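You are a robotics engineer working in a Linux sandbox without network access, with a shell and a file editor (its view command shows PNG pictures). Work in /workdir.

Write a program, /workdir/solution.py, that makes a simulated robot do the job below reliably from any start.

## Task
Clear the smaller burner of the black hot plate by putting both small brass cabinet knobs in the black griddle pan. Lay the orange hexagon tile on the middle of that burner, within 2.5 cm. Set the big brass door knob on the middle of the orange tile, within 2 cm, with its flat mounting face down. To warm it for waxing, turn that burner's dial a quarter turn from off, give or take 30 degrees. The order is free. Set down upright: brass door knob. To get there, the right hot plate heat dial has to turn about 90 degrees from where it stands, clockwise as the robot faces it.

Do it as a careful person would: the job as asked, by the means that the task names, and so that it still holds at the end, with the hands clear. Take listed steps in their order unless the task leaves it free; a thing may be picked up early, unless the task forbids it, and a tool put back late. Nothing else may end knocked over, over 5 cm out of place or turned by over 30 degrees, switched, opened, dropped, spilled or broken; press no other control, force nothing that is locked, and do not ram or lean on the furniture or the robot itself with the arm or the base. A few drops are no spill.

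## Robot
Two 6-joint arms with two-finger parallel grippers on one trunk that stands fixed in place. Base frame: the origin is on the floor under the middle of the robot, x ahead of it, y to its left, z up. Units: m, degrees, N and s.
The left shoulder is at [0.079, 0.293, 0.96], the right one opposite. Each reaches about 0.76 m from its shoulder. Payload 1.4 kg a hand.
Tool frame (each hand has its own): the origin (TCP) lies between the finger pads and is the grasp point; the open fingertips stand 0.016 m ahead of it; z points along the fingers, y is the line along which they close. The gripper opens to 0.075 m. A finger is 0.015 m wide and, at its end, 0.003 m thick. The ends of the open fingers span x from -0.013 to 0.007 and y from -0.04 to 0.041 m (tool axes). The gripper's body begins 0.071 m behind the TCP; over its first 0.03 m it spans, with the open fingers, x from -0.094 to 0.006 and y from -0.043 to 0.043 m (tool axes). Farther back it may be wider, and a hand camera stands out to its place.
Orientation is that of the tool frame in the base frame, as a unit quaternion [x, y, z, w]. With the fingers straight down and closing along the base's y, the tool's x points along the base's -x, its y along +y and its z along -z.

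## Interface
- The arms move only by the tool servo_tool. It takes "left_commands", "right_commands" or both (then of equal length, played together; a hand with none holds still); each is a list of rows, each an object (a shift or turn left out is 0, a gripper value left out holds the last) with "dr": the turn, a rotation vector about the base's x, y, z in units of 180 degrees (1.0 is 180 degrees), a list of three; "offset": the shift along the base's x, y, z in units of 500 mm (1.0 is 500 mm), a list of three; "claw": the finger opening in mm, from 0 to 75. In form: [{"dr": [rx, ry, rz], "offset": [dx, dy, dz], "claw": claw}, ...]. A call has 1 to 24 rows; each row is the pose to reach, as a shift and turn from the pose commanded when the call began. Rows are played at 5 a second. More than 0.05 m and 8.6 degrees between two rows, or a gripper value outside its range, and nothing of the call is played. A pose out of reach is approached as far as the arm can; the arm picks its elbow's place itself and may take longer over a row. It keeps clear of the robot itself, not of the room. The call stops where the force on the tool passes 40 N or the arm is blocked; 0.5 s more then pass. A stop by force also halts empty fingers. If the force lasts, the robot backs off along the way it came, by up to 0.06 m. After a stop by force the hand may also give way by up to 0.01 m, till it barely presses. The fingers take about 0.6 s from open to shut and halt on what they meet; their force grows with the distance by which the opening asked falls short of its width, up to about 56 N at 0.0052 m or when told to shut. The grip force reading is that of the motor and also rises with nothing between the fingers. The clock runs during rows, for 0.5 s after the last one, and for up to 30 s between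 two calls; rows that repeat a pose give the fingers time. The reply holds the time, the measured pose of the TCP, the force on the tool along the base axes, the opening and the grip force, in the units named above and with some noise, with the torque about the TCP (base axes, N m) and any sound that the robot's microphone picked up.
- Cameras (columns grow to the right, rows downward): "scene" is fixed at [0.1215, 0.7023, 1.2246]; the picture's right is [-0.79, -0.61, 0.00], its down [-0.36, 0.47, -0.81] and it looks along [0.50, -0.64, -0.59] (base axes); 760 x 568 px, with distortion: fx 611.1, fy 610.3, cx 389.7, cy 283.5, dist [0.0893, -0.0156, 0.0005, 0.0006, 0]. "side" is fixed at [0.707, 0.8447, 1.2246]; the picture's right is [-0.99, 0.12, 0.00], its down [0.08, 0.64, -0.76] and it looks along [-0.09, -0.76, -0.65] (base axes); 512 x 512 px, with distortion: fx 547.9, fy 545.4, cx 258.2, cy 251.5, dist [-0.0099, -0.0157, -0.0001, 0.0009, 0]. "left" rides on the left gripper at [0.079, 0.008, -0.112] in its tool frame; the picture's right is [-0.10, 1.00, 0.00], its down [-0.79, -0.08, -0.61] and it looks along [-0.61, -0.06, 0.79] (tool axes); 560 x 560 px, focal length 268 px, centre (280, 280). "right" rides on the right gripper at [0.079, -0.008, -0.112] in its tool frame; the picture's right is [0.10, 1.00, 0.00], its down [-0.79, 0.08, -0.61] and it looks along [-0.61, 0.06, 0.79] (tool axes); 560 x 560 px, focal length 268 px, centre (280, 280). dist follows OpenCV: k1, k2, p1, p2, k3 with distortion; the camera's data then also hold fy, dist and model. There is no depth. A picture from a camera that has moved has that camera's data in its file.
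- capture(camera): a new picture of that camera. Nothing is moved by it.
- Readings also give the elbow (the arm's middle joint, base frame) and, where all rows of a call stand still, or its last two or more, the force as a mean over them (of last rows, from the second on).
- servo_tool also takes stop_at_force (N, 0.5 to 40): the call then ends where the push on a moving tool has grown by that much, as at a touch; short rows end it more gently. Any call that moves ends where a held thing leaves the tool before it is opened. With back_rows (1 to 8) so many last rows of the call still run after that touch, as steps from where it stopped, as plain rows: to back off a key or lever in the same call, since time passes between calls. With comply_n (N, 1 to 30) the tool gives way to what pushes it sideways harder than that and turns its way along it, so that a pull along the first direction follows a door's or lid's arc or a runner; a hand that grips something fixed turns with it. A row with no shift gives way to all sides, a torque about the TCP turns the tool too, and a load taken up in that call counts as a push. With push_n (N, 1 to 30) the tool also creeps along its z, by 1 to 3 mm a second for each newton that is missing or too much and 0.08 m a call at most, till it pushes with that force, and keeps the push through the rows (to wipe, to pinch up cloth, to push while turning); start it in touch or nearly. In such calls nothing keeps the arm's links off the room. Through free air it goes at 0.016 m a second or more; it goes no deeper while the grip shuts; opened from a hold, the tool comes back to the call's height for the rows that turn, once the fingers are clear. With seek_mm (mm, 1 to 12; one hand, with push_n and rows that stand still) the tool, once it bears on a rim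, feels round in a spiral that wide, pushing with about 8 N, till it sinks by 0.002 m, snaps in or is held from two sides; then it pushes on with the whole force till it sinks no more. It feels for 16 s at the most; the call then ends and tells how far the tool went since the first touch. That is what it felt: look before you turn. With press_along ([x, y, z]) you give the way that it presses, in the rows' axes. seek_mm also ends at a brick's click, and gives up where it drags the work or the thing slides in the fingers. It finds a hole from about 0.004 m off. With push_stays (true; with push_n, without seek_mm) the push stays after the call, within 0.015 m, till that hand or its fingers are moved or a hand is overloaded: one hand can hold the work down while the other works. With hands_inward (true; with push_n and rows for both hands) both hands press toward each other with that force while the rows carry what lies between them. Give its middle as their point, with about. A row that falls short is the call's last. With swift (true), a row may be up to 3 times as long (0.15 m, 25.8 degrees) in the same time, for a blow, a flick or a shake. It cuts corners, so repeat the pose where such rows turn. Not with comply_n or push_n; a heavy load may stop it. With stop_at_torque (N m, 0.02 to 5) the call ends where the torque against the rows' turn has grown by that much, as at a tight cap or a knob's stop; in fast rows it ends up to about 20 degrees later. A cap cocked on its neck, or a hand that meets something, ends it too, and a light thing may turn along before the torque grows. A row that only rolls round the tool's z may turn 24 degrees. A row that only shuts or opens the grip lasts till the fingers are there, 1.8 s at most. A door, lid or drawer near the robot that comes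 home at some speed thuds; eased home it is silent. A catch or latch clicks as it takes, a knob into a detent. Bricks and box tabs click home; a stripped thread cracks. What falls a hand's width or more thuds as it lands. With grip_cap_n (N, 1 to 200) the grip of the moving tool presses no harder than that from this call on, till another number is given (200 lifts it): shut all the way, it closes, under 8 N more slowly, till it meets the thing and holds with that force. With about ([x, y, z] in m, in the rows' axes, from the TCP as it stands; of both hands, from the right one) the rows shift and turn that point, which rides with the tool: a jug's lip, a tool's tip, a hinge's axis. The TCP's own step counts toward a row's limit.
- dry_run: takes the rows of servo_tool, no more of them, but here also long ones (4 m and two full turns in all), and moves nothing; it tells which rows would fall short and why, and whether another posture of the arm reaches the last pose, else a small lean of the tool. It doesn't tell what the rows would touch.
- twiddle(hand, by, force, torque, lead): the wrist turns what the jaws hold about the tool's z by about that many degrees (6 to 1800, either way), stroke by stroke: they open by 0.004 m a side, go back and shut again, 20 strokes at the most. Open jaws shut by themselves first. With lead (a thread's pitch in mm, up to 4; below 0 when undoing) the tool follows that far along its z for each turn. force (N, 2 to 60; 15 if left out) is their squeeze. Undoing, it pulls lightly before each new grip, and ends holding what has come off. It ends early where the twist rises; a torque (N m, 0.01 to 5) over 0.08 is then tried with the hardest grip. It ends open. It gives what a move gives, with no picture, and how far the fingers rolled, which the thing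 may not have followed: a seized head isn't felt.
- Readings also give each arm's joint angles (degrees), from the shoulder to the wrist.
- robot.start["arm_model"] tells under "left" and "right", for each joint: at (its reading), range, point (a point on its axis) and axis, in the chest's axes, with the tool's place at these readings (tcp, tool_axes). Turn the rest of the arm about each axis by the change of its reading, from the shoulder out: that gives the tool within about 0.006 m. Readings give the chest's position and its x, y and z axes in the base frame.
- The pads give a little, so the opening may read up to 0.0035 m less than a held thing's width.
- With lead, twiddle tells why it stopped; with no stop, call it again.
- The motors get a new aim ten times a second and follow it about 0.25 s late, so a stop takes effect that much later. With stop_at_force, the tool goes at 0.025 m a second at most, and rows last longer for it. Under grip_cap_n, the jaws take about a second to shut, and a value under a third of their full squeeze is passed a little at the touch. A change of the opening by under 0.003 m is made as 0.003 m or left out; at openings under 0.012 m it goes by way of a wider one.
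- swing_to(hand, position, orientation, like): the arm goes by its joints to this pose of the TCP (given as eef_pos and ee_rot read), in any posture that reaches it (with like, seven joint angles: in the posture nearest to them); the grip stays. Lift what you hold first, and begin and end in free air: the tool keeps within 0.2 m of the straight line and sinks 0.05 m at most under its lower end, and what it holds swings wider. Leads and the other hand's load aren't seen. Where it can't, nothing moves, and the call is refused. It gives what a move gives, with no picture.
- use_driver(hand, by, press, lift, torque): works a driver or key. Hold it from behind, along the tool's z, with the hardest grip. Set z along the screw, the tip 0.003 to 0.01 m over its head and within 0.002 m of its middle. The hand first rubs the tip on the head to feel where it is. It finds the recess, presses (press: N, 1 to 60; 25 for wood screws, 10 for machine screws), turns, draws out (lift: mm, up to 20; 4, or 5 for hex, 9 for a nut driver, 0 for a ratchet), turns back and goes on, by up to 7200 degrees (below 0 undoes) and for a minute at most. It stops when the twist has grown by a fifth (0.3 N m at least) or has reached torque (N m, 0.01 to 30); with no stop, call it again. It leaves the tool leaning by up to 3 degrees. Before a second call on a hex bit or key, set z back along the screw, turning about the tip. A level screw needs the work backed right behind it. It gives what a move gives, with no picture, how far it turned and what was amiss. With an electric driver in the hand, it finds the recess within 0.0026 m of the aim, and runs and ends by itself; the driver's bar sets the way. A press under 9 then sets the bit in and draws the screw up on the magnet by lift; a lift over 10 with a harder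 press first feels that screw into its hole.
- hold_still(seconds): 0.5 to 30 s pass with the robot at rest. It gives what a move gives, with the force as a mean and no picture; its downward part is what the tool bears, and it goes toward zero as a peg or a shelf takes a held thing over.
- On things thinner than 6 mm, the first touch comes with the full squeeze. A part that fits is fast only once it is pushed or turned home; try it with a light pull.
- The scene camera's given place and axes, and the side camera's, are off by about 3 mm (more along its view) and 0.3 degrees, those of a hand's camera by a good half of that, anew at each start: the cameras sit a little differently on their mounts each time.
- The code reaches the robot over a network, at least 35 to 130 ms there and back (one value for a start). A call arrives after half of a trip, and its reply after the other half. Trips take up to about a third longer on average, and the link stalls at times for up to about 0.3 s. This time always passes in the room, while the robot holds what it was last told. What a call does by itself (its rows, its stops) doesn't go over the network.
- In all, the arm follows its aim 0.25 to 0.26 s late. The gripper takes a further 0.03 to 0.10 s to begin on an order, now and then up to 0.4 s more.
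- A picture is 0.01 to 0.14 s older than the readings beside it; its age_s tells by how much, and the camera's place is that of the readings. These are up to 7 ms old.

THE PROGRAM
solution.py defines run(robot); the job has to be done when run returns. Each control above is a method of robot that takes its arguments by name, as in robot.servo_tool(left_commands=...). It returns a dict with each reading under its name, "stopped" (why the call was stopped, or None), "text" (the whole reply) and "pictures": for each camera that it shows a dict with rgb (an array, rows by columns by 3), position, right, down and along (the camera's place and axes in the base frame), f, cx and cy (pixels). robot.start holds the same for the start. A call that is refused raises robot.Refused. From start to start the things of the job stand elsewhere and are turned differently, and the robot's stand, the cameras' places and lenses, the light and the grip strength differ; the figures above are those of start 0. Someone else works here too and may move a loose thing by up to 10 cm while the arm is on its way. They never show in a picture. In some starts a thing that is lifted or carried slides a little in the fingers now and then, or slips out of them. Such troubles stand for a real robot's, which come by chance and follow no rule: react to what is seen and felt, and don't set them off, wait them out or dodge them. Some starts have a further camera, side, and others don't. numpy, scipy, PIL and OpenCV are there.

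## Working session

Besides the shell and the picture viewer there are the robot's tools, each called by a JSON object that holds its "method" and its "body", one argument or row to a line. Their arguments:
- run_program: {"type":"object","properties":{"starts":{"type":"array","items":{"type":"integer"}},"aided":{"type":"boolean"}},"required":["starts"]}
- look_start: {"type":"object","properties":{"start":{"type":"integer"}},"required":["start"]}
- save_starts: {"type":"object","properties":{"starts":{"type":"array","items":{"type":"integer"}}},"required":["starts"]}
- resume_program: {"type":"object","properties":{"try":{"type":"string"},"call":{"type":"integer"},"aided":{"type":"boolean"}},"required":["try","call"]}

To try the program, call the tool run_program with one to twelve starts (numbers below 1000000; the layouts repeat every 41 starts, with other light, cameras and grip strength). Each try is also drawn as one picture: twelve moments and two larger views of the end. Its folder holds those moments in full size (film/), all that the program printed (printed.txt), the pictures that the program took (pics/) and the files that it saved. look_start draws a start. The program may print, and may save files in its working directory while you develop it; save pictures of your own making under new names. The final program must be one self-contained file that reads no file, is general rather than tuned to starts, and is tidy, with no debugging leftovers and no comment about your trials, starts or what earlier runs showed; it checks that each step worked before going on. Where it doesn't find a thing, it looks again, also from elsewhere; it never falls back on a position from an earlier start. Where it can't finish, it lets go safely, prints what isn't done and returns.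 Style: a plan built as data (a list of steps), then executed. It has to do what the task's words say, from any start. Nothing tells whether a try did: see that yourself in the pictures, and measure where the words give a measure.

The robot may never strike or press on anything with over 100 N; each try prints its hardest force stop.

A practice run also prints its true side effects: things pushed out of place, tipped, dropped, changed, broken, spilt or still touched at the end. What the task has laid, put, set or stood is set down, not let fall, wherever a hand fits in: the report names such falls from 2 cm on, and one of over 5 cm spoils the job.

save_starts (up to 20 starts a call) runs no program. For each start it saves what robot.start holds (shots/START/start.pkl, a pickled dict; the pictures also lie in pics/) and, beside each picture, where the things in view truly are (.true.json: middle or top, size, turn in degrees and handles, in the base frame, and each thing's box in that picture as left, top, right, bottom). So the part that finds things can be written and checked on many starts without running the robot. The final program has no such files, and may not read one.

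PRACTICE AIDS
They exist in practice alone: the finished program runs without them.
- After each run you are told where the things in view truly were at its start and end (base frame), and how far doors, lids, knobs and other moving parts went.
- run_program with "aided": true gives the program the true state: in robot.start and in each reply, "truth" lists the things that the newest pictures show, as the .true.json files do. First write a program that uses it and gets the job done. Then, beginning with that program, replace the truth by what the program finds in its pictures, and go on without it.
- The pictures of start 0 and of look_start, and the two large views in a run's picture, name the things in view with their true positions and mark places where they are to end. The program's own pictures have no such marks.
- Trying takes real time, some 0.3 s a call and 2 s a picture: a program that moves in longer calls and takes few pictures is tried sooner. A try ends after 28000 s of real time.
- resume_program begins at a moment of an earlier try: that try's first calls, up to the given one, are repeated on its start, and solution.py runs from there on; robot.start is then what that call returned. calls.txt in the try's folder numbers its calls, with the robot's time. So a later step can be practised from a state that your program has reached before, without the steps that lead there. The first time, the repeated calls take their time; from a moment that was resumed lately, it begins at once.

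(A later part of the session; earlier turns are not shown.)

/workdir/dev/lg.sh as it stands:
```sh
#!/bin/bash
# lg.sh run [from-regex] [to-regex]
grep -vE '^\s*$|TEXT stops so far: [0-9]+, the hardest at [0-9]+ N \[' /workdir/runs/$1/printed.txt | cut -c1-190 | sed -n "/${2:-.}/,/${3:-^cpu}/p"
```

```bash
cd /workdir/dev; cat p1.py p4.py wrap.py
```

```text
"""Clear the small burner, lay the tile on it, stand the door knob on the tile and turn the burner's dial.

Lengths are in metres and angles in degrees. Positions are in the robot's base frame unless said otherwise.
"""
from contextlib import suppress
from dataclasses import dataclass, replace

import cv2
import numpy as np
from scipy.spatial.transform import Rotation

X, Y, Z = np.eye(3)


class Trouble(Exception):
    """A step did not go as planned."""


# ---------------------------------------------------------------- geometry and arm kinematics

SIDES = {"left": 1, "right": -1}
UPPER_ARM, FOREARM, WRIST_LINK, WRIST_KINK = 0.264, 0.2522, 0.074, 13.76
WRIST_TO_TCP = np.array([0.044, 0.0, 0.1663])
JOINT_LOW = np.array([-100.0, -85.0, 7.0, -86.0, -86.0, -116.0])
JOINT_HIGH = np.array([100.0, 116.5, 135.0, 86.0, 86.0, 116.0])


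def turn(axis, degrees):
    """Rotation matrices about axis 0, 1 or 2, one for each angle."""
    angle = np.radians(degrees)
    matrix = np.zeros(np.shape(angle) + (3, 3))
    i, j = (axis + 1) % 3, (axis + 2) % 3
    matrix[..., axis, axis] = 1
    matrix[..., i, i] = matrix[..., j, j] = np.cos(angle)
    matrix[..., j, i] = np.sin(angle)
    matrix[..., i, j] = -np.sin(angle)
    return matrix


def spin(vector):
    """The rotation matrix of a rotation vector in degrees."""
    return Rotation.from_rotvec(vector, degrees=True).as_matrix()


def spin_between(start, end):
    """The rotation vector in degrees that turns the axes start into the axes end."""
    return Rotation.from_matrix(end @ np.swapaxes(start, -1, -2)).as_rotvec(degrees=True)


def attitude(heading, pitch, roll=0.0):
    """Tool axes for fingers that point along heading, pitch below level; at roll 0 they close level."""
    return turn(2, heading) @ turn(1, 90 + np.asarray(pitch)) @ turn(2, roll)


def level(heading):
    return turn(2, heading)[..., 0]


def heading_of(vector):
    return np.degrees(np.arctan2(vector[..., 1], vector[..., 0]))


def square_to(vector):
    """Two unit vectors at right angles to a vector and to each other."""
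    return np.linalg.svd([vector])[2][1:]


def flat_distance(a, b):
    return np.linalg.norm((np.asarray(a) - b)[..., :2], axis=-1)


def arm_base(side):
    return np.array([0.06, 0.3 * SIDES[side], 0.96])


def skeleton(base, joints):
    """Shoulder, elbow, first wrist joint, second wrist joint and the tool's axes."""
    swivel, lift, bend, nod, wag, roll = np.moveaxis(np.asarray(joints, float), -1, 0)
    plane = turn(2, swivel)
    hand = plane @ turn(1, lift + bend + WRIST_KINK + nod)
    shoulder = base + 0.02 * plane[..., 0]
    elbow = shoulder + UPPER_ARM * (plane @ turn(1, lift))[..., 2]
    wrist = elbow + FOREARM * (plane @ turn(1, lift + bend))[..., 2]
    return shoulder, elbow, wrist, wrist + WRIST_LINK * hand[..., 2], hand @ turn(0, wag) @ turn(2, roll)


def forward(base, joints):
    """The TCP and the tool's axes at these joint angles."""
    *_, wrist, axes = skeleton(base, joints)
    return wrist + axes @ WRIST_TO_TCP, axes


def inverse(base, tcp, axes, offset):
    """The joint angles that come nearest to tool poses, and how much farther the arm could reach (below 0: too far).

    The joints' ranges are shifted by the offset.
    """
    wrist = tcp - axes @ WRIST_TO_TCP - base
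    swivel = heading_of(wrist)
    rest = turn(2, -swivel) @ axes
    slope = np.arctan2(rest[..., 0, 2], rest[..., 2, 2]) % (2 * np.pi)
    wag = -np.arcsin(np.clip(rest[..., 1, 2], -1, 1))
    roll = np.arctan2(rest[..., 1, 0], rest[..., 1, 1])
    out = np.hypot(wrist[..., 0], wrist[..., 1]) - 0.02 - WRIST_LINK * np.sin(slope)
    up = wrist[..., 2] - WRIST_LINK * np.cos(slope)
    span, aim = np.hypot(out, up), np.arctan2(out, up) % (2 * np.pi)
    lowest, straightest = np.radians([JOINT_HIGH[1] + offset[1], JOINT_LOW[2] + offset[2]])
    bend = np.arccos(np.clip((span ** 2 - UPPER_ARM ** 2 - FOREARM ** 2) / (2 * UPPER_ARM * FOREARM), -1, np.cos(straightest)))
    lift = aim - np.arctan2(FOREARM * np.sin(bend), UPPER_ARM + FOREARM * np.cos(bend))
    beyond_elbow = out - UPPER_ARM * np.sin(lowest), up - UPPER_ARM * np.cos(lowest)
    bend = np.where(lift > lowest, np.arctan2(*beyond_elbow) % (2 * np.pi) - lowest, bend)
    lift = np.minimum(lift, lowest)
    nod = slope - lift - bend - np.radians(WRIST_KINK)
    spare = np.where(aim > lowest, FOREARM - np.hypot(*beyond_elbow), UPPER_ARM + FOREARM - span)
    return np.stack([swivel, *np.degrees([lift, bend, nod, wag, roll])], -1), spare


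# ---------------------------------------------------------------- driving an arm

FRICTION_LAG = np.array([0.2, 0.8, 0.35, 0.3, 0.22, 0.22])
STILL = np.array([0.3, 0.3, 0.3, 0.4, 0.4, 0.5])
SOFTNESS = np.array([0.8, 0.8, 0.6, 4.0, 4.0, 4.0])
MOST_SAG = np.array([0.4, 0.7, 1.0, 1.3, 0.6, 0.7])
POSTURE_LEEWAY = np.array([0.0, 1.5, 0.0, 0.0, 0.0, 0.0])


class Arm:
    """One arm. Its hand truly is where it would be with offsets on the read joint angles and a shifted base.

    The pictures reveal both. The arm is driven by these corrected angles; its links stand in the posture
    that takes the hand to the same pose from the unshifted base.
    """

    def __init__(self, robot, side):
        self.robot, self.side = robot, side
        self.reply = robot.start
        self.base = self.read_base = arm_base(side)
        self.offset = np.zeros(6)
        self.sag = np.zeros(6)
        self.sense = np.zeros(6)
        self.load = 0.0
        self.body_gap = 0.014
        self.aim = self.read_pose()
        self.target = self.read_joints()

    def reading(self, name):
        return self.reply[f"{self.side}_{name}"]

    def read_pose(self):
        return np.array(self.reading("eef_pos")), Rotation.from_quat(self.reading("ee_rot")).as_matrix()

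    def read_joints(self):
        angles, mirror = self.reading("joint angles"), -SIDES[self.side]
        return np.array([mirror * angles[0], angles[1], angles[3] - WRIST_KINK, angles[4],
                         mirror * (angles[5] - 90), mirror * angles[6]])

    def opening(self):
        return self.reading("gripper_width")

    def joints(self):
        return self.read_joints() + self.offset

    def pose(self):
        """Where the TCP and the tool's axes truly are."""
        tcp, axes = self.read_pose()
        read_tcp, read_axes = forward(self.read_base, self.read_joints())
        true_tcp, true_axes = forward(self.base, self.joints())
        return tcp + true_tcp - read_tcp, true_axes @ read_axes.T @ axes

    def goal(self):
        """The pose that the arm was last sent to."""
        return forward(self.base, self.target + self.offset)

    def solve(self, tcp, axes):
        return inverse(self.base, tcp, axes, self.offset)[0]

    def posture(self, tcp, axes):
        """The angles at which the joints truly stand for poses, and how much farther the links could reach."""
        return inverse(self.read_base, tcp, axes, POSTURE_LEEWAY)

    def within_reach(self, joints):
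        """The same joint angles, drawn in where the links could not follow."""
        return self.solve(*forward(self.read_base, self.posture(*forward(self.base, joints))[0]))

    def room(self, joints, balls, solids):
        """The room that is left at these joint angles. The robot guards its own body by the read ones."""
        return np.minimum(clearance(self.read_base, self.posture(*forward(self.base, joints))[0], balls, solids),
                          body_clearance(self.read_base, joints - self.offset, balls) - self.body_gap)

    def halted(self, why):
        """Take up the thread where the arm has got to, and give up the move."""
        self.target, self.sense = self.read_joints(), np.zeros(6)
        self.aim = forward(self.read_base, self.target + self.sag)
        raise Trouble(f"the {self.side} arm {why}")

    def short_rows(self, path):
        """The same path, with further rows where a step would be too long."""
        path = np.r_[[self.target], path]
        tcp, axes = forward(self.read_base, path)
        lengths = np.maximum(np.linalg.norm(np.diff(tcp, axis=0), axis=1) / 0.036,
                             np.linalg.norm(spin_between(axes[:-1], axes[1:]), axis=1) / 7)
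        return np.concatenate([np.linspace(start, end, int(length) + 2)[1:] for start, end, length in zip(path, path[1:], lengths)])

    def follow(self, path, claw=None, load=None, learn=True, **options):
        """Play joint angles as rows, leading each joint by its friction, its sag and the load (N) taken on."""
        path, poses = self.short_rows(self.within_reach(path) - self.offset), []
        loads = np.linspace(self.load, self.load if load is None else load, len(path) + 1)[1:]
        for target, self.load in zip(path, loads):
            self.sense = np.clip(self.sense + (target - self.target) / STILL, -1, 1)
            self.target = target
            levers = (forward(self.base, target + np.degrees(0.001) * np.eye(6))[0] - forward(self.base, target)[0])[:, 2] / 0.001
            droop = self.sag + self.load * levers * SOFTNESS
            command = target + droop + FRICTION_LAG * self.sense
            command[2] = max(command[2], JOINT_LOW[2] - 1)
            command = np.clip(command, JOINT_LOW - 1.4, JOINT_HIGH + 1.4)
            poses.append(forward(self.read_base, command))
        for first in range(0, len(poses), 24):
            rows = [{"offset": ((tcp - self.aim[0]) / 0.5).tolist(), "dr": (spin_between(self.aim[1], axes) / 180).tolist()}
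                    for tcp, axes in poses[first:first + 24]]
            if claw is not None:
                rows[0]["claw"] = float(claw) * 1000
            try:
                self.reply = self.robot.servo_tool(**{f"{self.side}_commands": rows}, **options)
            except self.robot.Refused as refusal:
                self.halted(f"may not move so: {refusal}")
            self.aim = poses[first + len(rows) - 1]
            if self.reply["stopped"]:
                self.halted(f"was stopped: {self.reply['stopped']}")
            if "would meet" in self.reply["text"]:
                self.body_gap += 0.008
                self.halted("came too near the robot itself")
            if np.linalg.norm(self.read_pose()[0] - self.aim[0]) > 0.05:
                self.halted("fell short")
        if learn:
            if np.linalg.norm(self.pose()[0] - self.goal()[0]) > 0.02:
                self.halted("is not where it was sent")
            lag = command - self.read_joints() - droop
            slack = FRICTION_LAG * (1 - np.abs(self.sense))
            surplus = lag - FRICTION_LAG * self.sense
            self.sag = np.clip(self.sag + 0.5 * (surplus - np.clip(surplus, -slack, slack)), -MOST_SAG, MOST_SAG)

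    def swing(self, *route, **options):
        """Go through these joint angles, all joints in step."""
        path = []
        for start, end in zip([self.target + self.offset, *route], route):
            tcp, axes = forward(self.base, np.linspace(start, end, 21))
            rows = 20 * max(np.linalg.norm(np.diff(tcp, axis=0), axis=1).max() / 0.03,
                            np.linalg.norm(spin_between(axes[:-1], axes[1:]), axis=1).max() / 6.5)
            path.extend(start + eased(rows)[:, None] * (end - start))
        self.follow(path, **options)

    def straight(self, tcp, axes=None, step=0.008):
        """Joint angles along a straight line to a pose."""
        start, start_axes = self.goal()
        twist = np.zeros(3) if axes is None else spin_between(start_axes, axes)
        parts = eased(max(np.linalg.norm(tcp - start) / step, np.linalg.norm(twist) / 4))[:, None]
        return self.solve(start + parts * (tcp - start), spin(parts * twist) @ start_axes)

    def glide(self, tcp, axes=None, step=0.008, **options):
        self.follow(self.straight(tcp, axes, step), **options)

    def settle(self, tcp, axes, tolerance=0.0015, limit=0.03, tries=4):
        """Take out what is left of the error, mostly with the light joints. Returns the last error."""
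        for _ in range(tries):
            now, now_axes = self.pose()
            if np.linalg.norm(tcp - now) < tolerance:
                break
            if np.linalg.norm(tcp - now) > limit:
                raise Trouble(f"the {self.side} hand did not get to its place")
            joints = self.joints()
            still, still_axes = forward(self.base, joints)
            moved, moved_axes = forward(self.base, joints + 0.1 * np.eye(6))
            effect = np.c_[(moved - still) * 1000, spin_between(still_axes, moved_axes) * 0.6].T * 10
            error = np.r_[(tcp - now) * 1000, spin_between(now_axes, axes) * 0.6]
            effort = np.diag([0.6, 2.0, 0.6, 0.3, 0.3, 0.2])
            change = np.linalg.lstsq(np.r_[effect, effort], np.r_[error, np.zeros(6)], rcond=None)[0]
            change = np.clip(change, -2.5, 2.5)
            self.target = self.read_joints()
            self.follow(joints + [[0.5], [1.0]] * change)
        return tcp - self.pose()[0]

    def grip(self, opening, force=200):
        """Move the fingers alone. The joints lose their lead, as they would creep on after it."""
        self.sense = np.zeros(6)
        self.follow([self.target + self.offset] * 4, claw=opening, learn=False, grip_cap_n=force)


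def eased(rows):
    """Parts of a move, from just above 0 to 1, that slow down toward the end; none is longer than 1 / rows."""
    count = int(rows * 1.2) + 2
    speed = np.minimum(np.arange(count, 0, -1) / 3, 1) * np.minimum(np.arange(1, count + 1) / 2, 1)
    return np.cumsum(speed) / speed.sum()


# ---- dev logging
import time as _time
np.set_printoptions(precision=1, suppress=True, linewidth=220)
_T = {}
_NAMES = {"tile": "hexagon floor tile", "door knob": "brass door knob", "first cabinet knob": "cabinet knob", "second cabinet knob": "cabinet knob"}
class _Proxy:
    def __init__(s, r): s._r = r; s.start = r.start; s.Refused = r.Refused; s.n = 0; s.eat(r.start)
    def eat(s, reply):
        seen = {}
        for t in reply.get('truth') or []: seen.setdefault(t['name'], []).append(t)
        for k, v in seen.items():
            if k in ('hexagon floor tile', 'brass door knob', 'cabinet knob', 'finish nail box', 'griddle pan', 'hot plate'):
                for t in v:
                    if not any(np.linalg.norm(np.subtract(t['centre'], o['centre'])) < .0025 for o in _T.get(k, [])):
                        print('      [%d] TRUE' % s.n, k, t['centre'], t.get('yaw'), t.get('tilt'))
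            _T[k] = v if len(v) >= len(_T.get(k, [])) else v + [max(_T[k], key=lambda o: np.linalg.norm(np.subtract(o['centre'], v[0]['centre'])))]
    def capture(s, **k): r = s._r.capture(**k); s.n += 1; s.eat(r); return r
    def servo_tool(s, **k):
        r = s._r.servo_tool(**k); s.n += 1
        odd = [l for l in r['text'].splitlines() if not l.startswith(('clock', 'left_', 'right_', 'chest', 'left joints allow', 'right joints allow', 'stops so far'))]
        if odd:
            side = 'left' if 'left_commands' in k else 'right'
            print('      [%d] TEXT' % s.n, ' | '.join(odd)[:400], r[side + '_joint angles'], r[side + '_eef_pos'])
        return r
    def __getattr__(s, name):
        f = getattr(s._r, name)
        def g(**k):
            r = f(**k); s.n += 1; print('      [%d] %s' % (s.n, name), ' | '.join(l for l in r['text'].splitlines() if not l.startswith(('clock', 'left_', 'right_', 'chest')))[:400]); return r
        return g
def _err(job, thing, middle=None):
    middle = thing.middle if middle is None else middle
    if middle is None: return 'LOST'
    if _NAMES[thing.name] not in _T: return str(job.site.local(middle) * 1e3)
    c = _T['right plate'][0]; R = turn(2, c['yaw'] + 90); loc = [(np.array(t['centre']) - [*c['top'][:2], .44]) @ R for t in _T[_NAMES[thing.name]]]
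    e = job.site.local(middle) - loc
    return 'e' + str(e[np.linalg.norm(e, axis=1).argmin()] * 1e3)
def _hook(cls, name, after):
    f = getattr(cls, name)
    def g(*a, **k):
        r = f(*a, **k); after(r, *a, **k); return r
    setattr(cls, name, g)
def _p(*a): print('   [%d]' % _P.n, *a)
def _desc(m):
    R = m.axes[-1]; return '%s c%.1f h%d p%d i%d' % (m.arm.side, m.cost, round(heading_of(R[:, 2])), round(-np.degrees(np.arcsin(R[2, 2]))), m.index)
_hook(Worker, 'observe', lambda r, j, v: _p('observe', [x.camera for x in v], ' '.join(t.name[:4] + ' ' + _err(j, t) for t in j.things)))
_hook(Worker, 'aim', lambda r, j, t, m: _p('aim', t.name, _err(j, t), 'shift', m.shift * 1e3, 'off', m.arm.offset))
_hook(Worker, 'travel', lambda r, j, m: _p('travel', _desc(m), 'err', (m.arm.pose()[0] - m.tcps[0]) * 1e3))
_hook(Worker, 'take', lambda r, j, a, t, *x: _p('took', t.name, r[0] * 1e3, 'w', a.opening(), 'err', (a.pose()[0] - a.goal()[0]) * 1e3))
def _held(r, j, a, t, h, v):
    tcp, tool = a.pose(); _p('held', h[0] * 1e3, '->', r[0] * 1e3, 'turn', spin_between(h[1], r[1]), 'before', _err(j, t, tcp + tool @ h[0]), 'after', _err(j, t, tcp + tool @ r[0]), 'w', a.opening())
_hook(Worker, 'check_hold', _held)
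_hook(Worker, 'drag', lambda r, j, a, t, g: _p('dragged', t.name, _err(j, t)))
_hook(Arm, 'settle', lambda r, a, *x, **k: _p('settle', r * 1e3, 'sag', a.sag))
_hook(Arm, 'grip', lambda r, a, *x, **k: _p('grip', np.array(x) * [1e3, 1][:len(x)], a.opening(), 'err', (a.pose()[0] - a.goal()[0]) * 1e3, 'F', a.reading('contact_force')))
_hook(Site, 'survey', lambda r, s, *x: _p('survey', r, s.values[[0, 1, 2]] * 1e3, s.values[3].round(1), 'pan', s.local(s.pose('pan')[:3])[:2] * 1e3, 'corner', s.local(s.pose('counter')[:3])[:2] * 1e3, s.values[21:27], s.values[27:33]))
import pickle as _pk
_U = []
def _upd(r, s, v, afresh=False):
    if r < .3 or afresh: _p('update %.2f' % r, afresh, s.arms[v.camera].offset)
    a = s.arms[v.camera]; k = SLOTS[v.camera]
    _U.append(dict(n=_P.n, side=v.camera, r=r, q=v.joints, off=a.offset.copy(), cov=s.spread[np.ix_(k, k)], sense=a.sense.copy(), load=a.load, values=s.values.copy(), replies={x: {k: w for k, w in b.reply.items() if k not in ('pictures', 'truth', 'arm_model')} for x, b in s.arms.items()})); _pk.dump(_U, open('upd.pkl', 'wb'))
    im = cv2.resize((255 * (v.rgb / 255.) ** .6 * (.6 + .4 * v.free[..., None])).astype(np.uint8), None, fx=1.5, fy=1.5, interpolation=cv2.INTER_CUBIC)
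    P = s.tracer([v])(v, s.values[None])[0, :, :2]
    for u in P[v.sample(v.free, P) > 0]: cv2.circle(im, tuple(((u + .5) * 1.5).astype(int)), 1, (0, 255, 0), -1)
    cv2.imwrite('v%03d.jpg' % _P.n, im[::-1, ::-1, ::-1])
_hook(Site, 'update', _upd)
_rd = read_dial
def read_dial(*a):
    r = _rd(*a); t = _T.get('right hot plate heat dial'); _p('dial', np.array(r) * [1, 100], t and round(210 - t[0]['now'], 1)); return r
_run = run
def run(robot):
    global _P
    _P = _Proxy(robot); t0 = _time.process_time(); _run(_P); print('cpu', round(_time.process_time() - t0))
_run1 = run
def run(robot):
    _run1(robot); print(' ' * 2500)
```

```bash
cd /workdir/dev; ./lg.sh 042_start11 'Next: the door' | cut -c1-220 | head -150
```

```text
Next: the door knob upright on the tile's middle
   [100] travel right c0.8 h19 p28 i0 err [ 2.  -1.1  2.3]
   [101] aim door knob e[ 0.5 -0.1 -0. ] shift [ 0.5 -1.4 -0.1] off [ 0.2  0.1  0.1  1.4  0.6 -0.1]
   [103] aim door knob e[ 0.5 -0.  -0. ] shift [ 1.1 -2.3  1.4] off [ 0.2 -0.   0.1  1.3  0.7 -0.2]
   [105] settle [-0.2 -1.   0.6] sag [-0.  -0.2  0.3 -0.3  0.   0.1]
   [106] grip [68.   6.5] 0.0693 err [ 0.2 -0.6 -0.2] F [1.0, -0.2, -1.7]
   [106] settle [-0.2  0.   0.3] sag [-0.  -0.2  0.3 -0.3  0.   0.1]
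   [107] grip [64.   6.5] 0.0651 err [ 0.2 -0.5 -0.2] F [0.0, -0.4, -1.7]
   [108] grip [60.   6.5] 0.0615 err [ 0.1 -0.2 -0.2] F [0.2, 0.7, -0.3]
   [109] grip [56.   6.5] 0.0615 err [ 0.1 -0.2 -0.2] F [0.0, -0.4, -1.0]
   [110] grip [  0. 200.] 0.0612 err [ 0.2 -0.4 -0.1] F [1.8, 0.5, 0.0]
   [111] took door knob [ 7.3 -0.   9.3] w 0.0612 err [-2.1 -0.2 -1.3]
      [112] TEXT heard: thud | stopped in row 7 (right hand): the held thing left the tool; the commanded pose is now the measured one [0.1, 80.1, 0.0, 95.0, -60.5, 72.3, -9.1] [0.6162, -0.2
Trouble: the right arm was stopped: stopped in row 7 (right hand): the held thing left the tool; the commanded pose is now the measured one
   [115] travel right c0.0 h21 p70 i312 err [0.2 1.1 0.2]
      [116] TRUE brass door knob [0.613, -0.286, 0.472] -25.0 0
   [116] update 0.63 True [ 0.2  0.   0.3  0.5  1.  -0.4]
   [118] observe ['right', 'scene', 'side'] tile e[0.5 0.2 0.5] door e[1.7 0.2 0. ] firs e[ 0.7  2.1 -0. ] seco e[ 1.4  0.7 -0. ]
Next: the door knob upright on the tile's middle
   [119] travel right c0.8 h1 p28 i0 err [ 0.3 -1.6 -0.3]
   [120] aim door knob e[ 1.7  0.2 -0. ] shift [-0.3 -2.  -0.9] off [ 0.5  0.   0.1  1.3  0.9 -0. ]
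   [122] aim door knob e[ 1.7  0.2 -0. ] shift [ 0.2 -2.5 -0. ] off [ 0.4  0.   0.1  1.3  1.  -0.1]
   [123] settle [0.7 0.3 0.4] sag [ 0.1 -0.2  0.2 -0.3  0.2 -0.3]
   [124] grip [68.   6.5] 0.0675 err [-0.4  0.7 -0.6] F [-0.3, 0.5, -0.6]
   [124] settle [ 0.4 -0.7  0.6] sag [ 0.1 -0.2  0.2 -0.3  0.2 -0.3]
   [125] grip [64.   6.5] 0.0636 err [-2.9  1.1 -2.9] F [1.3, -0.6, -2.0]
   [126] grip [60.   6.5] 0.0597 err [-2.9  1.  -2.9] F [-0.3, 0.0, 1.3]
   [127] grip [56.   6.5] 0.0582 err [-2.9  1.1 -2.9] F [0.4, 0.5, -0.3]
   [128] grip [52.   6.5] 0.0582 err [-2.9  1.1 -2.9] F [-0.7, -0.1, -0.6]
   [131] grip [75.] 0.075 err [ 1.  -0.2  1.7] F [-0.1, 0.7, 0.8]
   [133] dragged door knob e[-20.3  -0.4  -0. ]
      [134] TRUE brass door knob [0.593, -0.287, 0.472] -21.0 0
   [136] observe ['right', 'scene', 'side'] tile e[-1.1 -1.3  0.5] door e[ 1.1 -1.4  0. ] firs e[ 0.5  1.6 -0. ] seco e[ 0.8  1.2 -0. ]
Next: the door knob upright on the tile's middle
   [137] travel right c0.8 h1 p28 i0 err [-0.3 -0.7  0.1]
   [138] aim door knob e[ 1.1 -1.4 -0. ] shift [0.2 0.  0.5] off [ 0.4 -0.  -0.   1.4  1.1  0. ]
   [140] aim door knob e[ 1.2 -1.4 -0. ] shift [0.2 1.5 2.5] off [ 0.5 -0.1 -0.1  1.2  0.9  0.3]
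   [142] settle [-0.4 -0.4  0.3] sag [ 0.  -0.3  0.2 -0.5  0.  -0.3]
   [143] grip [68.   6.5] 0.069 err [ 0.7  0.6 -0. ] F [1.0, 0.1, -0.5]
   [143] settle [-0.7 -0.5  0. ] sag [ 0.  -0.3  0.2 -0.5  0.  -0.3]
   [144] grip [64.   6.5] 0.063 err [ 0.7  0.3 -0. ] F [-1.2, -0.8, 0.2]
   [145] grip [60.   6.5] 0.06 err [ 0.7  0.1 -0. ] F [0.0, -0.3, -0.7]
   [146] grip [56.   6.5] 0.0573 err [0.7 0.2 0.1] F [0.4, 0.7, 0.0]
   [147] grip [52.   6.5] 0.0573 err [0.7 0.2 0.1] F [-0.3, 0.6, 0.0]
   [150] grip [75.] 0.075 err [1.2 0.8 0.3] F [0.1, -1.0, 0.5]
   [152] dragged door knob e[-14.  -17.3  -0. ]
      [153] TRUE brass door knob [0.578, -0.303, 0.472] -21.0 0
   [155] observe ['right', 'scene', 'side'] tile e[-0.9  0.8  0.5] door e[2.2 0.3 0. ] firs e[ 0.2  1.7 -0. ] seco e[ 0.9  1.3 -0. ]
Next: the door knob upright on the tile's middle
   [156] travel right c0.8 h0 p28 i0 err [ 0.2 -0.2  1.9]
   [157] aim door knob e[ 2.2  0.3 -0. ] shift [3.  2.6 6.9] off [ 0.7 -0.2 -0.2  0.8  0.7  0.4]
   [159] aim door knob e[ 2.1  0.3 -0. ] shift [0.2 0.5 2. ] off [ 0.6 -0.1 -0.1  1.1  0.9  0.2]
   [161] settle [-0.6 -0.2  0. ] sag [ 0.  -0.2  0.1 -0.7  0.1  0. ]
   [162] grip [68.   6.5] 0.069 err [ 0.7  0.5 -0.1] F [-0.3, -0.2, -2.0]
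   [162] settle [-1.  -0.3 -0.3] sag [ 0.  -0.2  0.1 -0.7  0.1  0. ]
   [163] grip [64.   6.5] 0.0651 err [ 0.7  0.3 -0.1] F [0.9, 0.0, -1.8]
   [164] grip [60.   6.5] 0.0609 err [ 0.7  0.6 -0.1] F [0.0, 0.0, -0.7]
   [165] grip [56.   6.5] 0.0576 err [ 0.7  0.4 -0. ] F [-0.1, -0.3, 0.7]
   [166] grip [52.   6.5] 0.0576 err [ 0.7  0.4 -0. ] F [0.5, 0.0, -0.4]
   [169] grip [75.] 0.075 err [ 1.   0.5 -0.1] F [0.6, -0.3, 0.2]
   [171] dragged door knob e[-19.1  -5.3  -0. ]
      [172] TRUE brass door knob [0.558, -0.307, 0.472] -22.0 0
   [174] observe ['right', 'scene', 'side'] tile e[-0.8  0.9  0.5] door e[ 2.5 -0.3  0. ] firs e[ 0.2  1.7 -0. ] seco e[ 1.   1.3 -0. ]
Next: the door knob upright on the tile's middle
   [175] travel right c0.8 h-1 p28 i0 err [ 2.2 -1.1  3.2]
   [176] aim door knob e[ 2.5 -0.2 -0. ] shift [2.7 2.  5.9] off [ 0.7 -0.2 -0.2  0.8  0.7  0.4]
   [178] aim door knob e[ 2.4 -0.2 -0. ] shift [0.2 1.  2. ] off [ 0.6 -0.  -0.1  1.1  0.9  0.2]
   [179] settle [-0.2  0.2 -0.6] sag [-0.  -0.2  0.2 -0.5  0.  -0.1]
   [180] grip [68.   6.5] 0.0693 err [ 0.2 -0.5 -0.3] F [0.8, -0.1, -0.7]
   [180] settle [-0.2  0.5  0.3] sag [-0.  -0.2  0.2 -0.5  0.  -0.1]
   [181] grip [64.   6.5] 0.0633 err [ 0.3 -0.5 -0.2] F [-0.2, -0.8, -0.1]
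   [182] grip [60.   6.5] 0.0591 err [ 0.3 -0.5 -0.2] F [-0.2, 0.1, 0.7]
   [183] grip [56.   6.5] 0.0576 err [ 0.2 -0.5 -0.2] F [-0.7, 0.3, 0.0]
   [184] grip [52.   6.5] 0.0576 err [ 0.2 -0.5 -0.2] F [-0.4, -0.5, -0.1]
   [187] grip [75.] 0.075 err [ 0.2 -0.8 -0.2] F [0.1, 0.1, -1.0]
   [189] dragged door knob e[-19.6   0.1  -0. ]
      [190] TRUE brass door knob [0.537, -0.307, 0.472] -23.0 0
   [192] observe ['right', 'scene', 'side'] tile e[-0.9 -1.1  0.5] door e[1.9 0.1 0. ] firs e[ 0.2  1.8 -0. ] seco e[ 1.   1.4 -0. ]
Next: the door knob upright on the tile's middle
   [193] travel right c0.5 h-1 p32 i0 err [1.1 0.1 2.3]
   [194] aim door knob e[ 1.9  0.1 -0. ] shift [-0.4 -1.5 -0.9] off [ 0.6  0.  -0.1  1.3  1.   0.1]
   [196] aim door knob e[ 1.8  0.1 -0. ] shift [ 0.  -2.  -0.5] off [ 0.6  0.  -0.1  1.3  1.1  0.1]
   [197] settle [-0.6 -0.3 -0.1] sag [ 0.1 -0.2  0.2 -0.5  0.  -0.1]
   [198] grip [68.   6.5] 0.069 err [0.9 1.1 0.5] F [-0.1, 0.1, -0.3]
   [199] settle [-0.5  0.3 -0.3] sag [ 0.1 -0.2  0.2 -0.5  0.1 -0.1]
   [200] grip [64.   6.5] 0.0648 err [ 0.7 -0.3  0.4] F [0.4, 0.0, -1.4]
   [201] grip [60.   6.5] 0.0609 err [0.5 0.3 0.3] F [-0.4, 0.5, -0.7]
   [202] grip [56.   6.5] 0.0573 err [0.5 0.4 0.3] F [0.7, 0.2, -0.1]
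   [203] grip [52.   6.5] 0.0573 err [0.5 0.4 0.3] F [0.6, 1.4, 0.0]
   [206] grip [75.] 0.075 err [-0.2  0.3 -0.1] F [0.6, 0.5, 0.1]
   [208] dragged door knob e[-20.2   0.4  -0. ]
      [209] TRUE brass door knob [0.514, -0.307, 0.472] -23.0 0
   [211] observe ['right', 'scene', 'side'] tile e[-0.5 -0.6  0.5] door e[ 1.8 -1.1  0. ] firs e[ 0.6  1.8 -0. ] seco e[ 0.9  0.9 -0. ]
Next: the door knob upright on the tile's middle
   [212] travel right c0.6 h14 p32 i0 err [ 0.2 -1.5  1. ]
   [213] aim door knob e[ 1.7 -1.  -0. ] shift [0. 0. 0.] off [ 0.6 -0.  -0.2  1.3  0.9  0.1]
   [215] aim door knob e[ 1.7 -1.  -0. ] shift [ 0.3 -0.5  1. ] off [ 0.6 -0.  -0.2  1.2  1.   0. ]
   [216] settle [-0.5 -0.7  0.9] sag [ 0.1 -0.3  0.3 -0.7  0.1  0.2]
   [217] grip [68.   6.5] 0.0693 err [-0.1  0.4 -1. ] F [0.3, -0.2, -1.2]
   [217] settle [ 0.1 -0.4  1. ] sag [ 0.1 -0.3  0.3 -0.7  0.1  0.2]
   [218] grip [64.   6.5] 0.0651 err [-0.1  0.7 -1. ] F [0.6, -0.8, -0.3]
   [219] grip [60.   6.5] 0.0612 err [-0.1  0.8 -1. ] F [-0.1, -0.3, 0.0]
   [220] grip [56.   6.5] 0.0612 err [-0.1  0.8 -1. ] F [0.6, -0.4, 1.1]
   [221] grip [  0. 200.] 0.0606 err [-0.1  0.6 -1. ] F [0.9, 0.2, -0.2]
   [222] took door knob [ 6.  -0.   9.9] w 0.0606 err [-1.5 -0.3 -0.6]
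      [223] TEXT stopped in row 5 (right hand): the held thing left the tool; the commanded pose is now the measured one [-6.9, 77.4, 0.0, 115.7, -71.9, 71.7, -11.1] [0.5211, -0.3115, 0.607]
Trouble: the right arm was stopped: stopped in row 5 (right hand): the held thing left the tool; the commanded pose is now the measured one
   [226] travel right c0.0 h21 p70 i312 err [-0.9  2.3 -4.1]
      [227] TRUE brass door knob [0.521, -0.301, 0.472] -7.0 0
   [227] update 0.62 True [ 0.5 -0.1  0.1  0.7  1.1 -0.1]
   [229] observe ['right', 'scene', 'side'] tile e[1.  0.4 0.5] door e[0.7 0.3 0. ] firs e[ 0.6  1.8 -0. ] seco e[ 1.4  0.9 -0. ]
   [230] travel right c1.5 h30 p90 i1 err [ 1.3 -2.  -3. ]
   [232] observe ['scene', 'side'] tile e[0.  0.4 0.5] door e[ 0.2 -0.2  0. ] firs e[ 0.6  1.8 -0. ] seco e[ 0.9  0.9 -0. ]
Not done: the door knob upright on the tile's middle; the dial a quarter turn from off
cpu 110
```

```bash
cd /workdir/dev; ls /workdir/runs/042_start11 | head -30; ./lg.sh 042_start17 'Next: both' | cut -c1-220 | head -120
```

```text
calls.txt
film
film.png
pics
printed.txt
solution.py
upd.pkl
v011.jpg
v015.jpg
v017.jpg
v027.jpg
v035.jpg
v039.jpg
v041.jpg
v051.jpg
v057.jpg
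v064.jpg
v072.jpg
v077.jpg
v087.jpg
v097.jpg
v101.jpg
v103.jpg
v116.jpg
v120.jpg
v122.jpg
v134.jpg
v138.jpg
v140.jpg
v153.jpg
Next: both cabinet knobs in the pan
   [40] travel left c4.9 h-23 p32 i0 err [ 0.7 -0.3 -0.5]
   [41] aim first cabinet knob e[0.3 0.1 0.5] shift [0.4 0.4 0.4] off [-0.   0.1  0.2 -3.9  0.3 -4.6]
   [43] aim first cabinet knob e[0.4 0.1 0.5] shift [0.3 0.4 0.5] off [-0.  -0.   0.2 -3.8  0.3 -4.6]
   [47] settle [0.1 0.8 0.4] sag [ 0.  -0.4  0.6 -0.6 -0.   0.1]
   [48] grip [36.   6.5] 0.0374 err [ 2.  -1.2  5.5] F [1.0, -0.3, -0.7]
   [52] settle [ 0.2  1.4 -0.8] sag [ 0.   0.  -0.3  0.5  0.   0.1]
   [53] grip [32.   6.5] 0.0334 err [-0.5  0.3 -2.5] F [2.5, -0.6, -2.3]
   [54] grip [28.   6.5] 0.0273 err [-0.9  0.3 -3. ] F [2.1, -1.2, -1.9]
   [55] grip [24.   6.5] 0.0244 err [-0.9  0.3 -2.9] F [1.6, -1.1, -2.9]
   [56] grip [20.   6.5] 0.0204 err [-0.5  0.1 -3. ] F [3.5, -0.6, -2.5]
   [57] grip [16.   6.5] 0.0164 err [-0.5  0.1 -2.9] F [1.9, -0.9, -2.3]
Trouble: the fingers did not meet the first cabinet knob
   [58] grip [36.4] 0.0363 err [-0.5  0.1 -3. ] F [2.0, -0.8, -3.0]
   [61] travel left c0.0 h-21 p70 i312 err [ 0.2  1.3 -0.8]
      [62] TRUE cabinet knob [0.655, 0.049, 0.527] -171.0 0
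   [62] update 0.58 True [-0.2  0.1  0.3 -4.2  0.3 -4.4]
   [64] observe ['left', 'scene', 'side'] tile e[-0.3 -0.2  0.4] door e[ 0.9 -0.1  0. ] firs e[-0.3  1.   0.5] seco e[-0.4  1.5 -0. ]
Next: both cabinet knobs in the pan
   [65] travel left c5.7 h-23 p28 i0 err [-1.2 -0.8  0.5]
   [66] aim first cabinet knob e[-0.2  1.1  0.5] shift [ 0.2 -0.   0.5] off [-0.   0.1  0.2 -3.9  0.3 -4.5]
   [68] update 0.17 False [-0.   0.1  0.3 -3.9  0.3 -4.3]
   [68] aim first cabinet knob e[-0.2  1.1  0.5] shift [-0.6 -0.9 -1.5] off [-0.   0.1  0.3 -3.9  0.3 -4.3]
   [73] settle [ 4.4 -1.4  5.1] sag [ 0.1 -0.1 -0.4  0.2  0.   0.1]
   [74] grip [36.   6.5] 0.037 err [-2.4  1.2 -3.6] F [1.2, -0.5, -1.9]
   [78] settle [0.  0.2 0.9] sag [ 0.1 -0.4  0.4 -0.3  0.   0.1]
   [79] grip [32.   6.5] 0.033 err [0.3 0.7 0.6] F [-4.3, 2.2, 3.5]
   [80] grip [28.   6.5] 0.0271 err [0.4 0.5 0.6] F [-3.7, 0.9, 3.0]
   [81] grip [24.   6.5] 0.0231 err [ 2.2 -0.2  2.3] F [-0.1, -1.0, -1.5]
   [82] grip [20.   6.5] 0.0189 err [ 2.1 -0.4  2.3] F [1.6, -1.6, -1.0]
   [83] grip [16.   6.5] 0.0149 err [ 3.3 -0.8  5.1] F [0.7, -0.3, -1.0]
Trouble: the fingers did not meet the first cabinet knob
   [84] grip [34.9] 0.0351 err [1.2 0.3 0.5] F [3.4, -1.3, -2.7]
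      [85] TEXT stopped in row 8 (left hand): the arm was blocked; the commanded pose is now the measured one [22.6, 97.2, 0.0, 64.6, -40.0, 90.1, -4.3] [0.6116, 0.0746, 0.5485]
Trouble while letting go: the left arm was stopped: stopped in row 8 (left hand): the arm was blocked; the commanded pose is now the measured one
   [86] travel left c0.0 h-21 p70 i312 err [ 5.2 -1.1  2.5]
   [87] update 0.60 True [-0.2  0.1  0.3 -4.2  0.3 -4.4]
   [89] observe ['left', 'scene', 'side'] tile e[-0.2 -0.7  0.4] door e[ 0.9 -0.1  0. ] firs e[-0.3  0.5  0.5] seco e[-0.5  1.5 -0. ]
Next: both cabinet knobs in the pan
   [90] travel left c7.3 h-23 p32 i0 err [ 4.1 -0.4  3.1]
   [91] aim first cabinet knob e[-0.2  0.6  0.5] shift [ 0.  -0.5  0.5] off [-0.   0.1  0.2 -4.   0.4 -4.4]
   [93] update 0.30 False [-0.1  0.2  0.2 -4.1  0.4 -4.4]
   [93] aim first cabinet knob e[-0.2  0.5  0.4] shift [-0.9 -1.8 -0.4] off [-0.1  0.2  0.2 -4.1  0.4 -4.4]
      [95] TEXT left hand out of reach, approached as far as the arm can: row 1 (row 1: joint 2 at its end (1 is at the shoulder); short by 0.009 m and 1.0 degrees) [22.8, 116.9, 0.0, 15.8, 
Trouble: the left arm is not where it was sent
   [96] grip [70.] 0.0699 err [-14.    6.8 -19.5] F [1.0, -0.6, 2.2]
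      [97] TEXT stopped in row 8 (left hand): the arm was blocked; the commanded pose is now the measured one [22.8, 92.6, 0.0, 66.3, -35.1, 90.4, -4.4] [0.6182, 0.0703, 0.5712]
Trouble while letting go: the left arm was stopped: stopped in row 8 (left hand): the arm was blocked; the commanded pose is now the measured one
   [98] travel left c0.0 h-21 p70 i312 err [ 1.3 -1.6 -3.9]
   [99] update 0.59 True [-0.2  0.2  0.3 -4.2  0.3 -4.4]
   [101] observe ['left', 'scene', 'side'] tile e[-0.2 -0.7  0.3] door e[ 1. -0.  0.] firs e[-0.3  0.5  0.5] seco e[-0.5  1.5 -0. ]
Next: both cabinet knobs in the pan
   [102] travel left c7.3 h-23 p32 i0 err [ 2.5 -1.4  1.6]
   [103] aim first cabinet knob e[-0.2  0.6  0.5] shift [-0.4 -0.9  0.1] off [-0.1  0.2  0.2 -4.1  0.3 -4.4]
   [105] aim first cabinet knob e[-0.2  0.6  0.5] shift [-0.9 -1.8 -0.4] off [-0.1  0.3  0.2 -4.2  0.4 -4.4]
      [106] TEXT left hand out of reach, approached as far as the arm can: row 11 (row 11: joint 2 at its end (1 is at the shoulder); short by 0.004 m and 0.0 degrees) [22.7, 119.2, 0.0, 18.
Trouble: the left arm is not where it was sent
Trouble while letting go: the left arm fell short
Trouble: the left arm is not where it was sent
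   [109] grip [75.] 0.075 err [ 0.8 -0.7  0.6] F [-1.2, 1.0, -0.2]
Next: both cabinet knobs in the pan
   [110] travel left c7.5 h-23 p28 i0 err [ 2.8  0.1 10.1]
   [111] aim first cabinet knob e[-0.2  0.6  0.4] shift [-0.4 -0.9  0.1] off [-0.1  0.2  0.1 -4.2  0.3 -4.4]
   [113] update 0.20 False [-0.   0.1  0.1 -4.1  0.3 -4.4]
   [113] aim first cabinet knob e[-0.2  0.6  0.5] shift [-0.2 -1.   1.5] off [-0.   0.1  0.1 -4.1  0.3 -4.4]
   [115] settle [ 0.1 -0.  -0.4] sag [ 0.   0.6 -0.2 -0.5  0.   0.1]
   [116] grip [36.   6.5] 0.037 err [-2.6  2.1 -5.4] F [2.6, -0.1, -2.3]
   [120] settle [-2.3  1.2 -7.1] sag [ 0.   0.7 -1.  -0.2  0.   0.1]
   [121] grip [32.   6.5] 0.0311 err [ 5.5 -0.8  5.9] F [4.1, -1.9, -1.7]
   [122] grip [28.   6.5] 0.0271 err [ 5.8 -0.8  5.5] F [4.6, -2.4, -2.5]
   [123] grip [24.   6.5] 0.0231 err [ 3.8 -0.5  2.1] F [4.7, -1.7, -3.4]
   [124] grip [20.   6.5] 0.0189 err [2.  0.3 0.4] F [0.0, 0.8, -0.2]
   [125] grip [16.   6.5] 0.016 err [2.  0.6 0.5] F [-1.0, -0.4, -0.4]
Trouble: the fingers did not meet the first cabinet knob
   [126] grip [36.] 0.0359 err [ 1.4  0.8 -0.3] F [-3.0, 1.9, 3.0]
      [127] TEXT stopped in row 8 (left hand): the arm was blocked; the commanded pose is now the measured one [22.5, 96.9, 0.0, 64.1, -36.9, 90.2, -4.4] [0.6099, 0.0767, 0.5454]
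Trouble while letting go: the left arm was stopped: stopped in row 8 (left hand): the arm was blocked; the commanded pose is now the measured one
   [128] travel left c0.0 h-21 p70 i312 err [ 8.2 -4.8  2.7]
   [129] update 0.62 True [-0.3  0.2  0.3 -4.3  0.3 -4.5]
   [131] observe ['left', 'scene', 'side'] tile e[-0.6 -0.7  0.3] door e[ 1.1 -0.   0. ] firs e[0.3 0.1 0.5] seco e[ 0.1  1.5 -0. ]
Next: both cabinet knobs in the pan
   [132] travel left c7.5 h-23 p32 i0 err [ 4.1 -0.2  1.1]
   [133] aim first cabinet knob e[0.3 0.1 0.5] shift [0. 0. 0.] off [-0.1  0.2  0.2 -4.   0.3 -4.4]
   [135] aim first cabinet knob e[0.3 0.1 0.5] shift [-0.9 -1.8 -0.4] off [-0.1  0.3  0.1 -4.2  0.4 -4.4]
Trouble: the left arm is not where it was sent
      [137] TEXT stopped in row 4 (left hand): the arm was blocked; the commanded pose is now the measured one [22.7, 116.2, 0.0, 19.5, -11.2, 90.5, -4.2] [0.656, 0.0564, 0.5378]
Trouble while letting go: the left arm was stopped: stopped in row 4 (left hand): the arm was blocked; the commanded pose is now the measured one
      [138] TEXT stopped in row 15 (left hand): the arm was blocked; the commanded pose is now the measured one [21.4, 62.6, 0.0, 86.1, 16.6, 90.1, -4.7] [0.4813, 0.139, 0.6594]
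Trouble: the left arm was stopped: stopped in row 15 (left hand): the arm was blocked; the commanded pose is now the measured one
   [139] grip [75.] 0.075 err [ 2.5 -1.   1.2] F [-4.7, 1.1, 0.0]
   [140] travel left c0.1 h10 p90 i12 err [ 8.7 -3.5  3.7]
   [142] observe ['scene', 'side'] tile e[-1.1 -0.2  0.3] door e[ 0.6 -0.5  0. ] firs e[-0.2  0.1  0.5] seco e[-1.4  1.5 -0. ]
Not done: both cabinet knobs in the pan; the tile drawn over an edge; the tile on the burner; the tile on the burner's middle; the door knob upright on the tile's middle; the dial a quarter 
cpu 87
```

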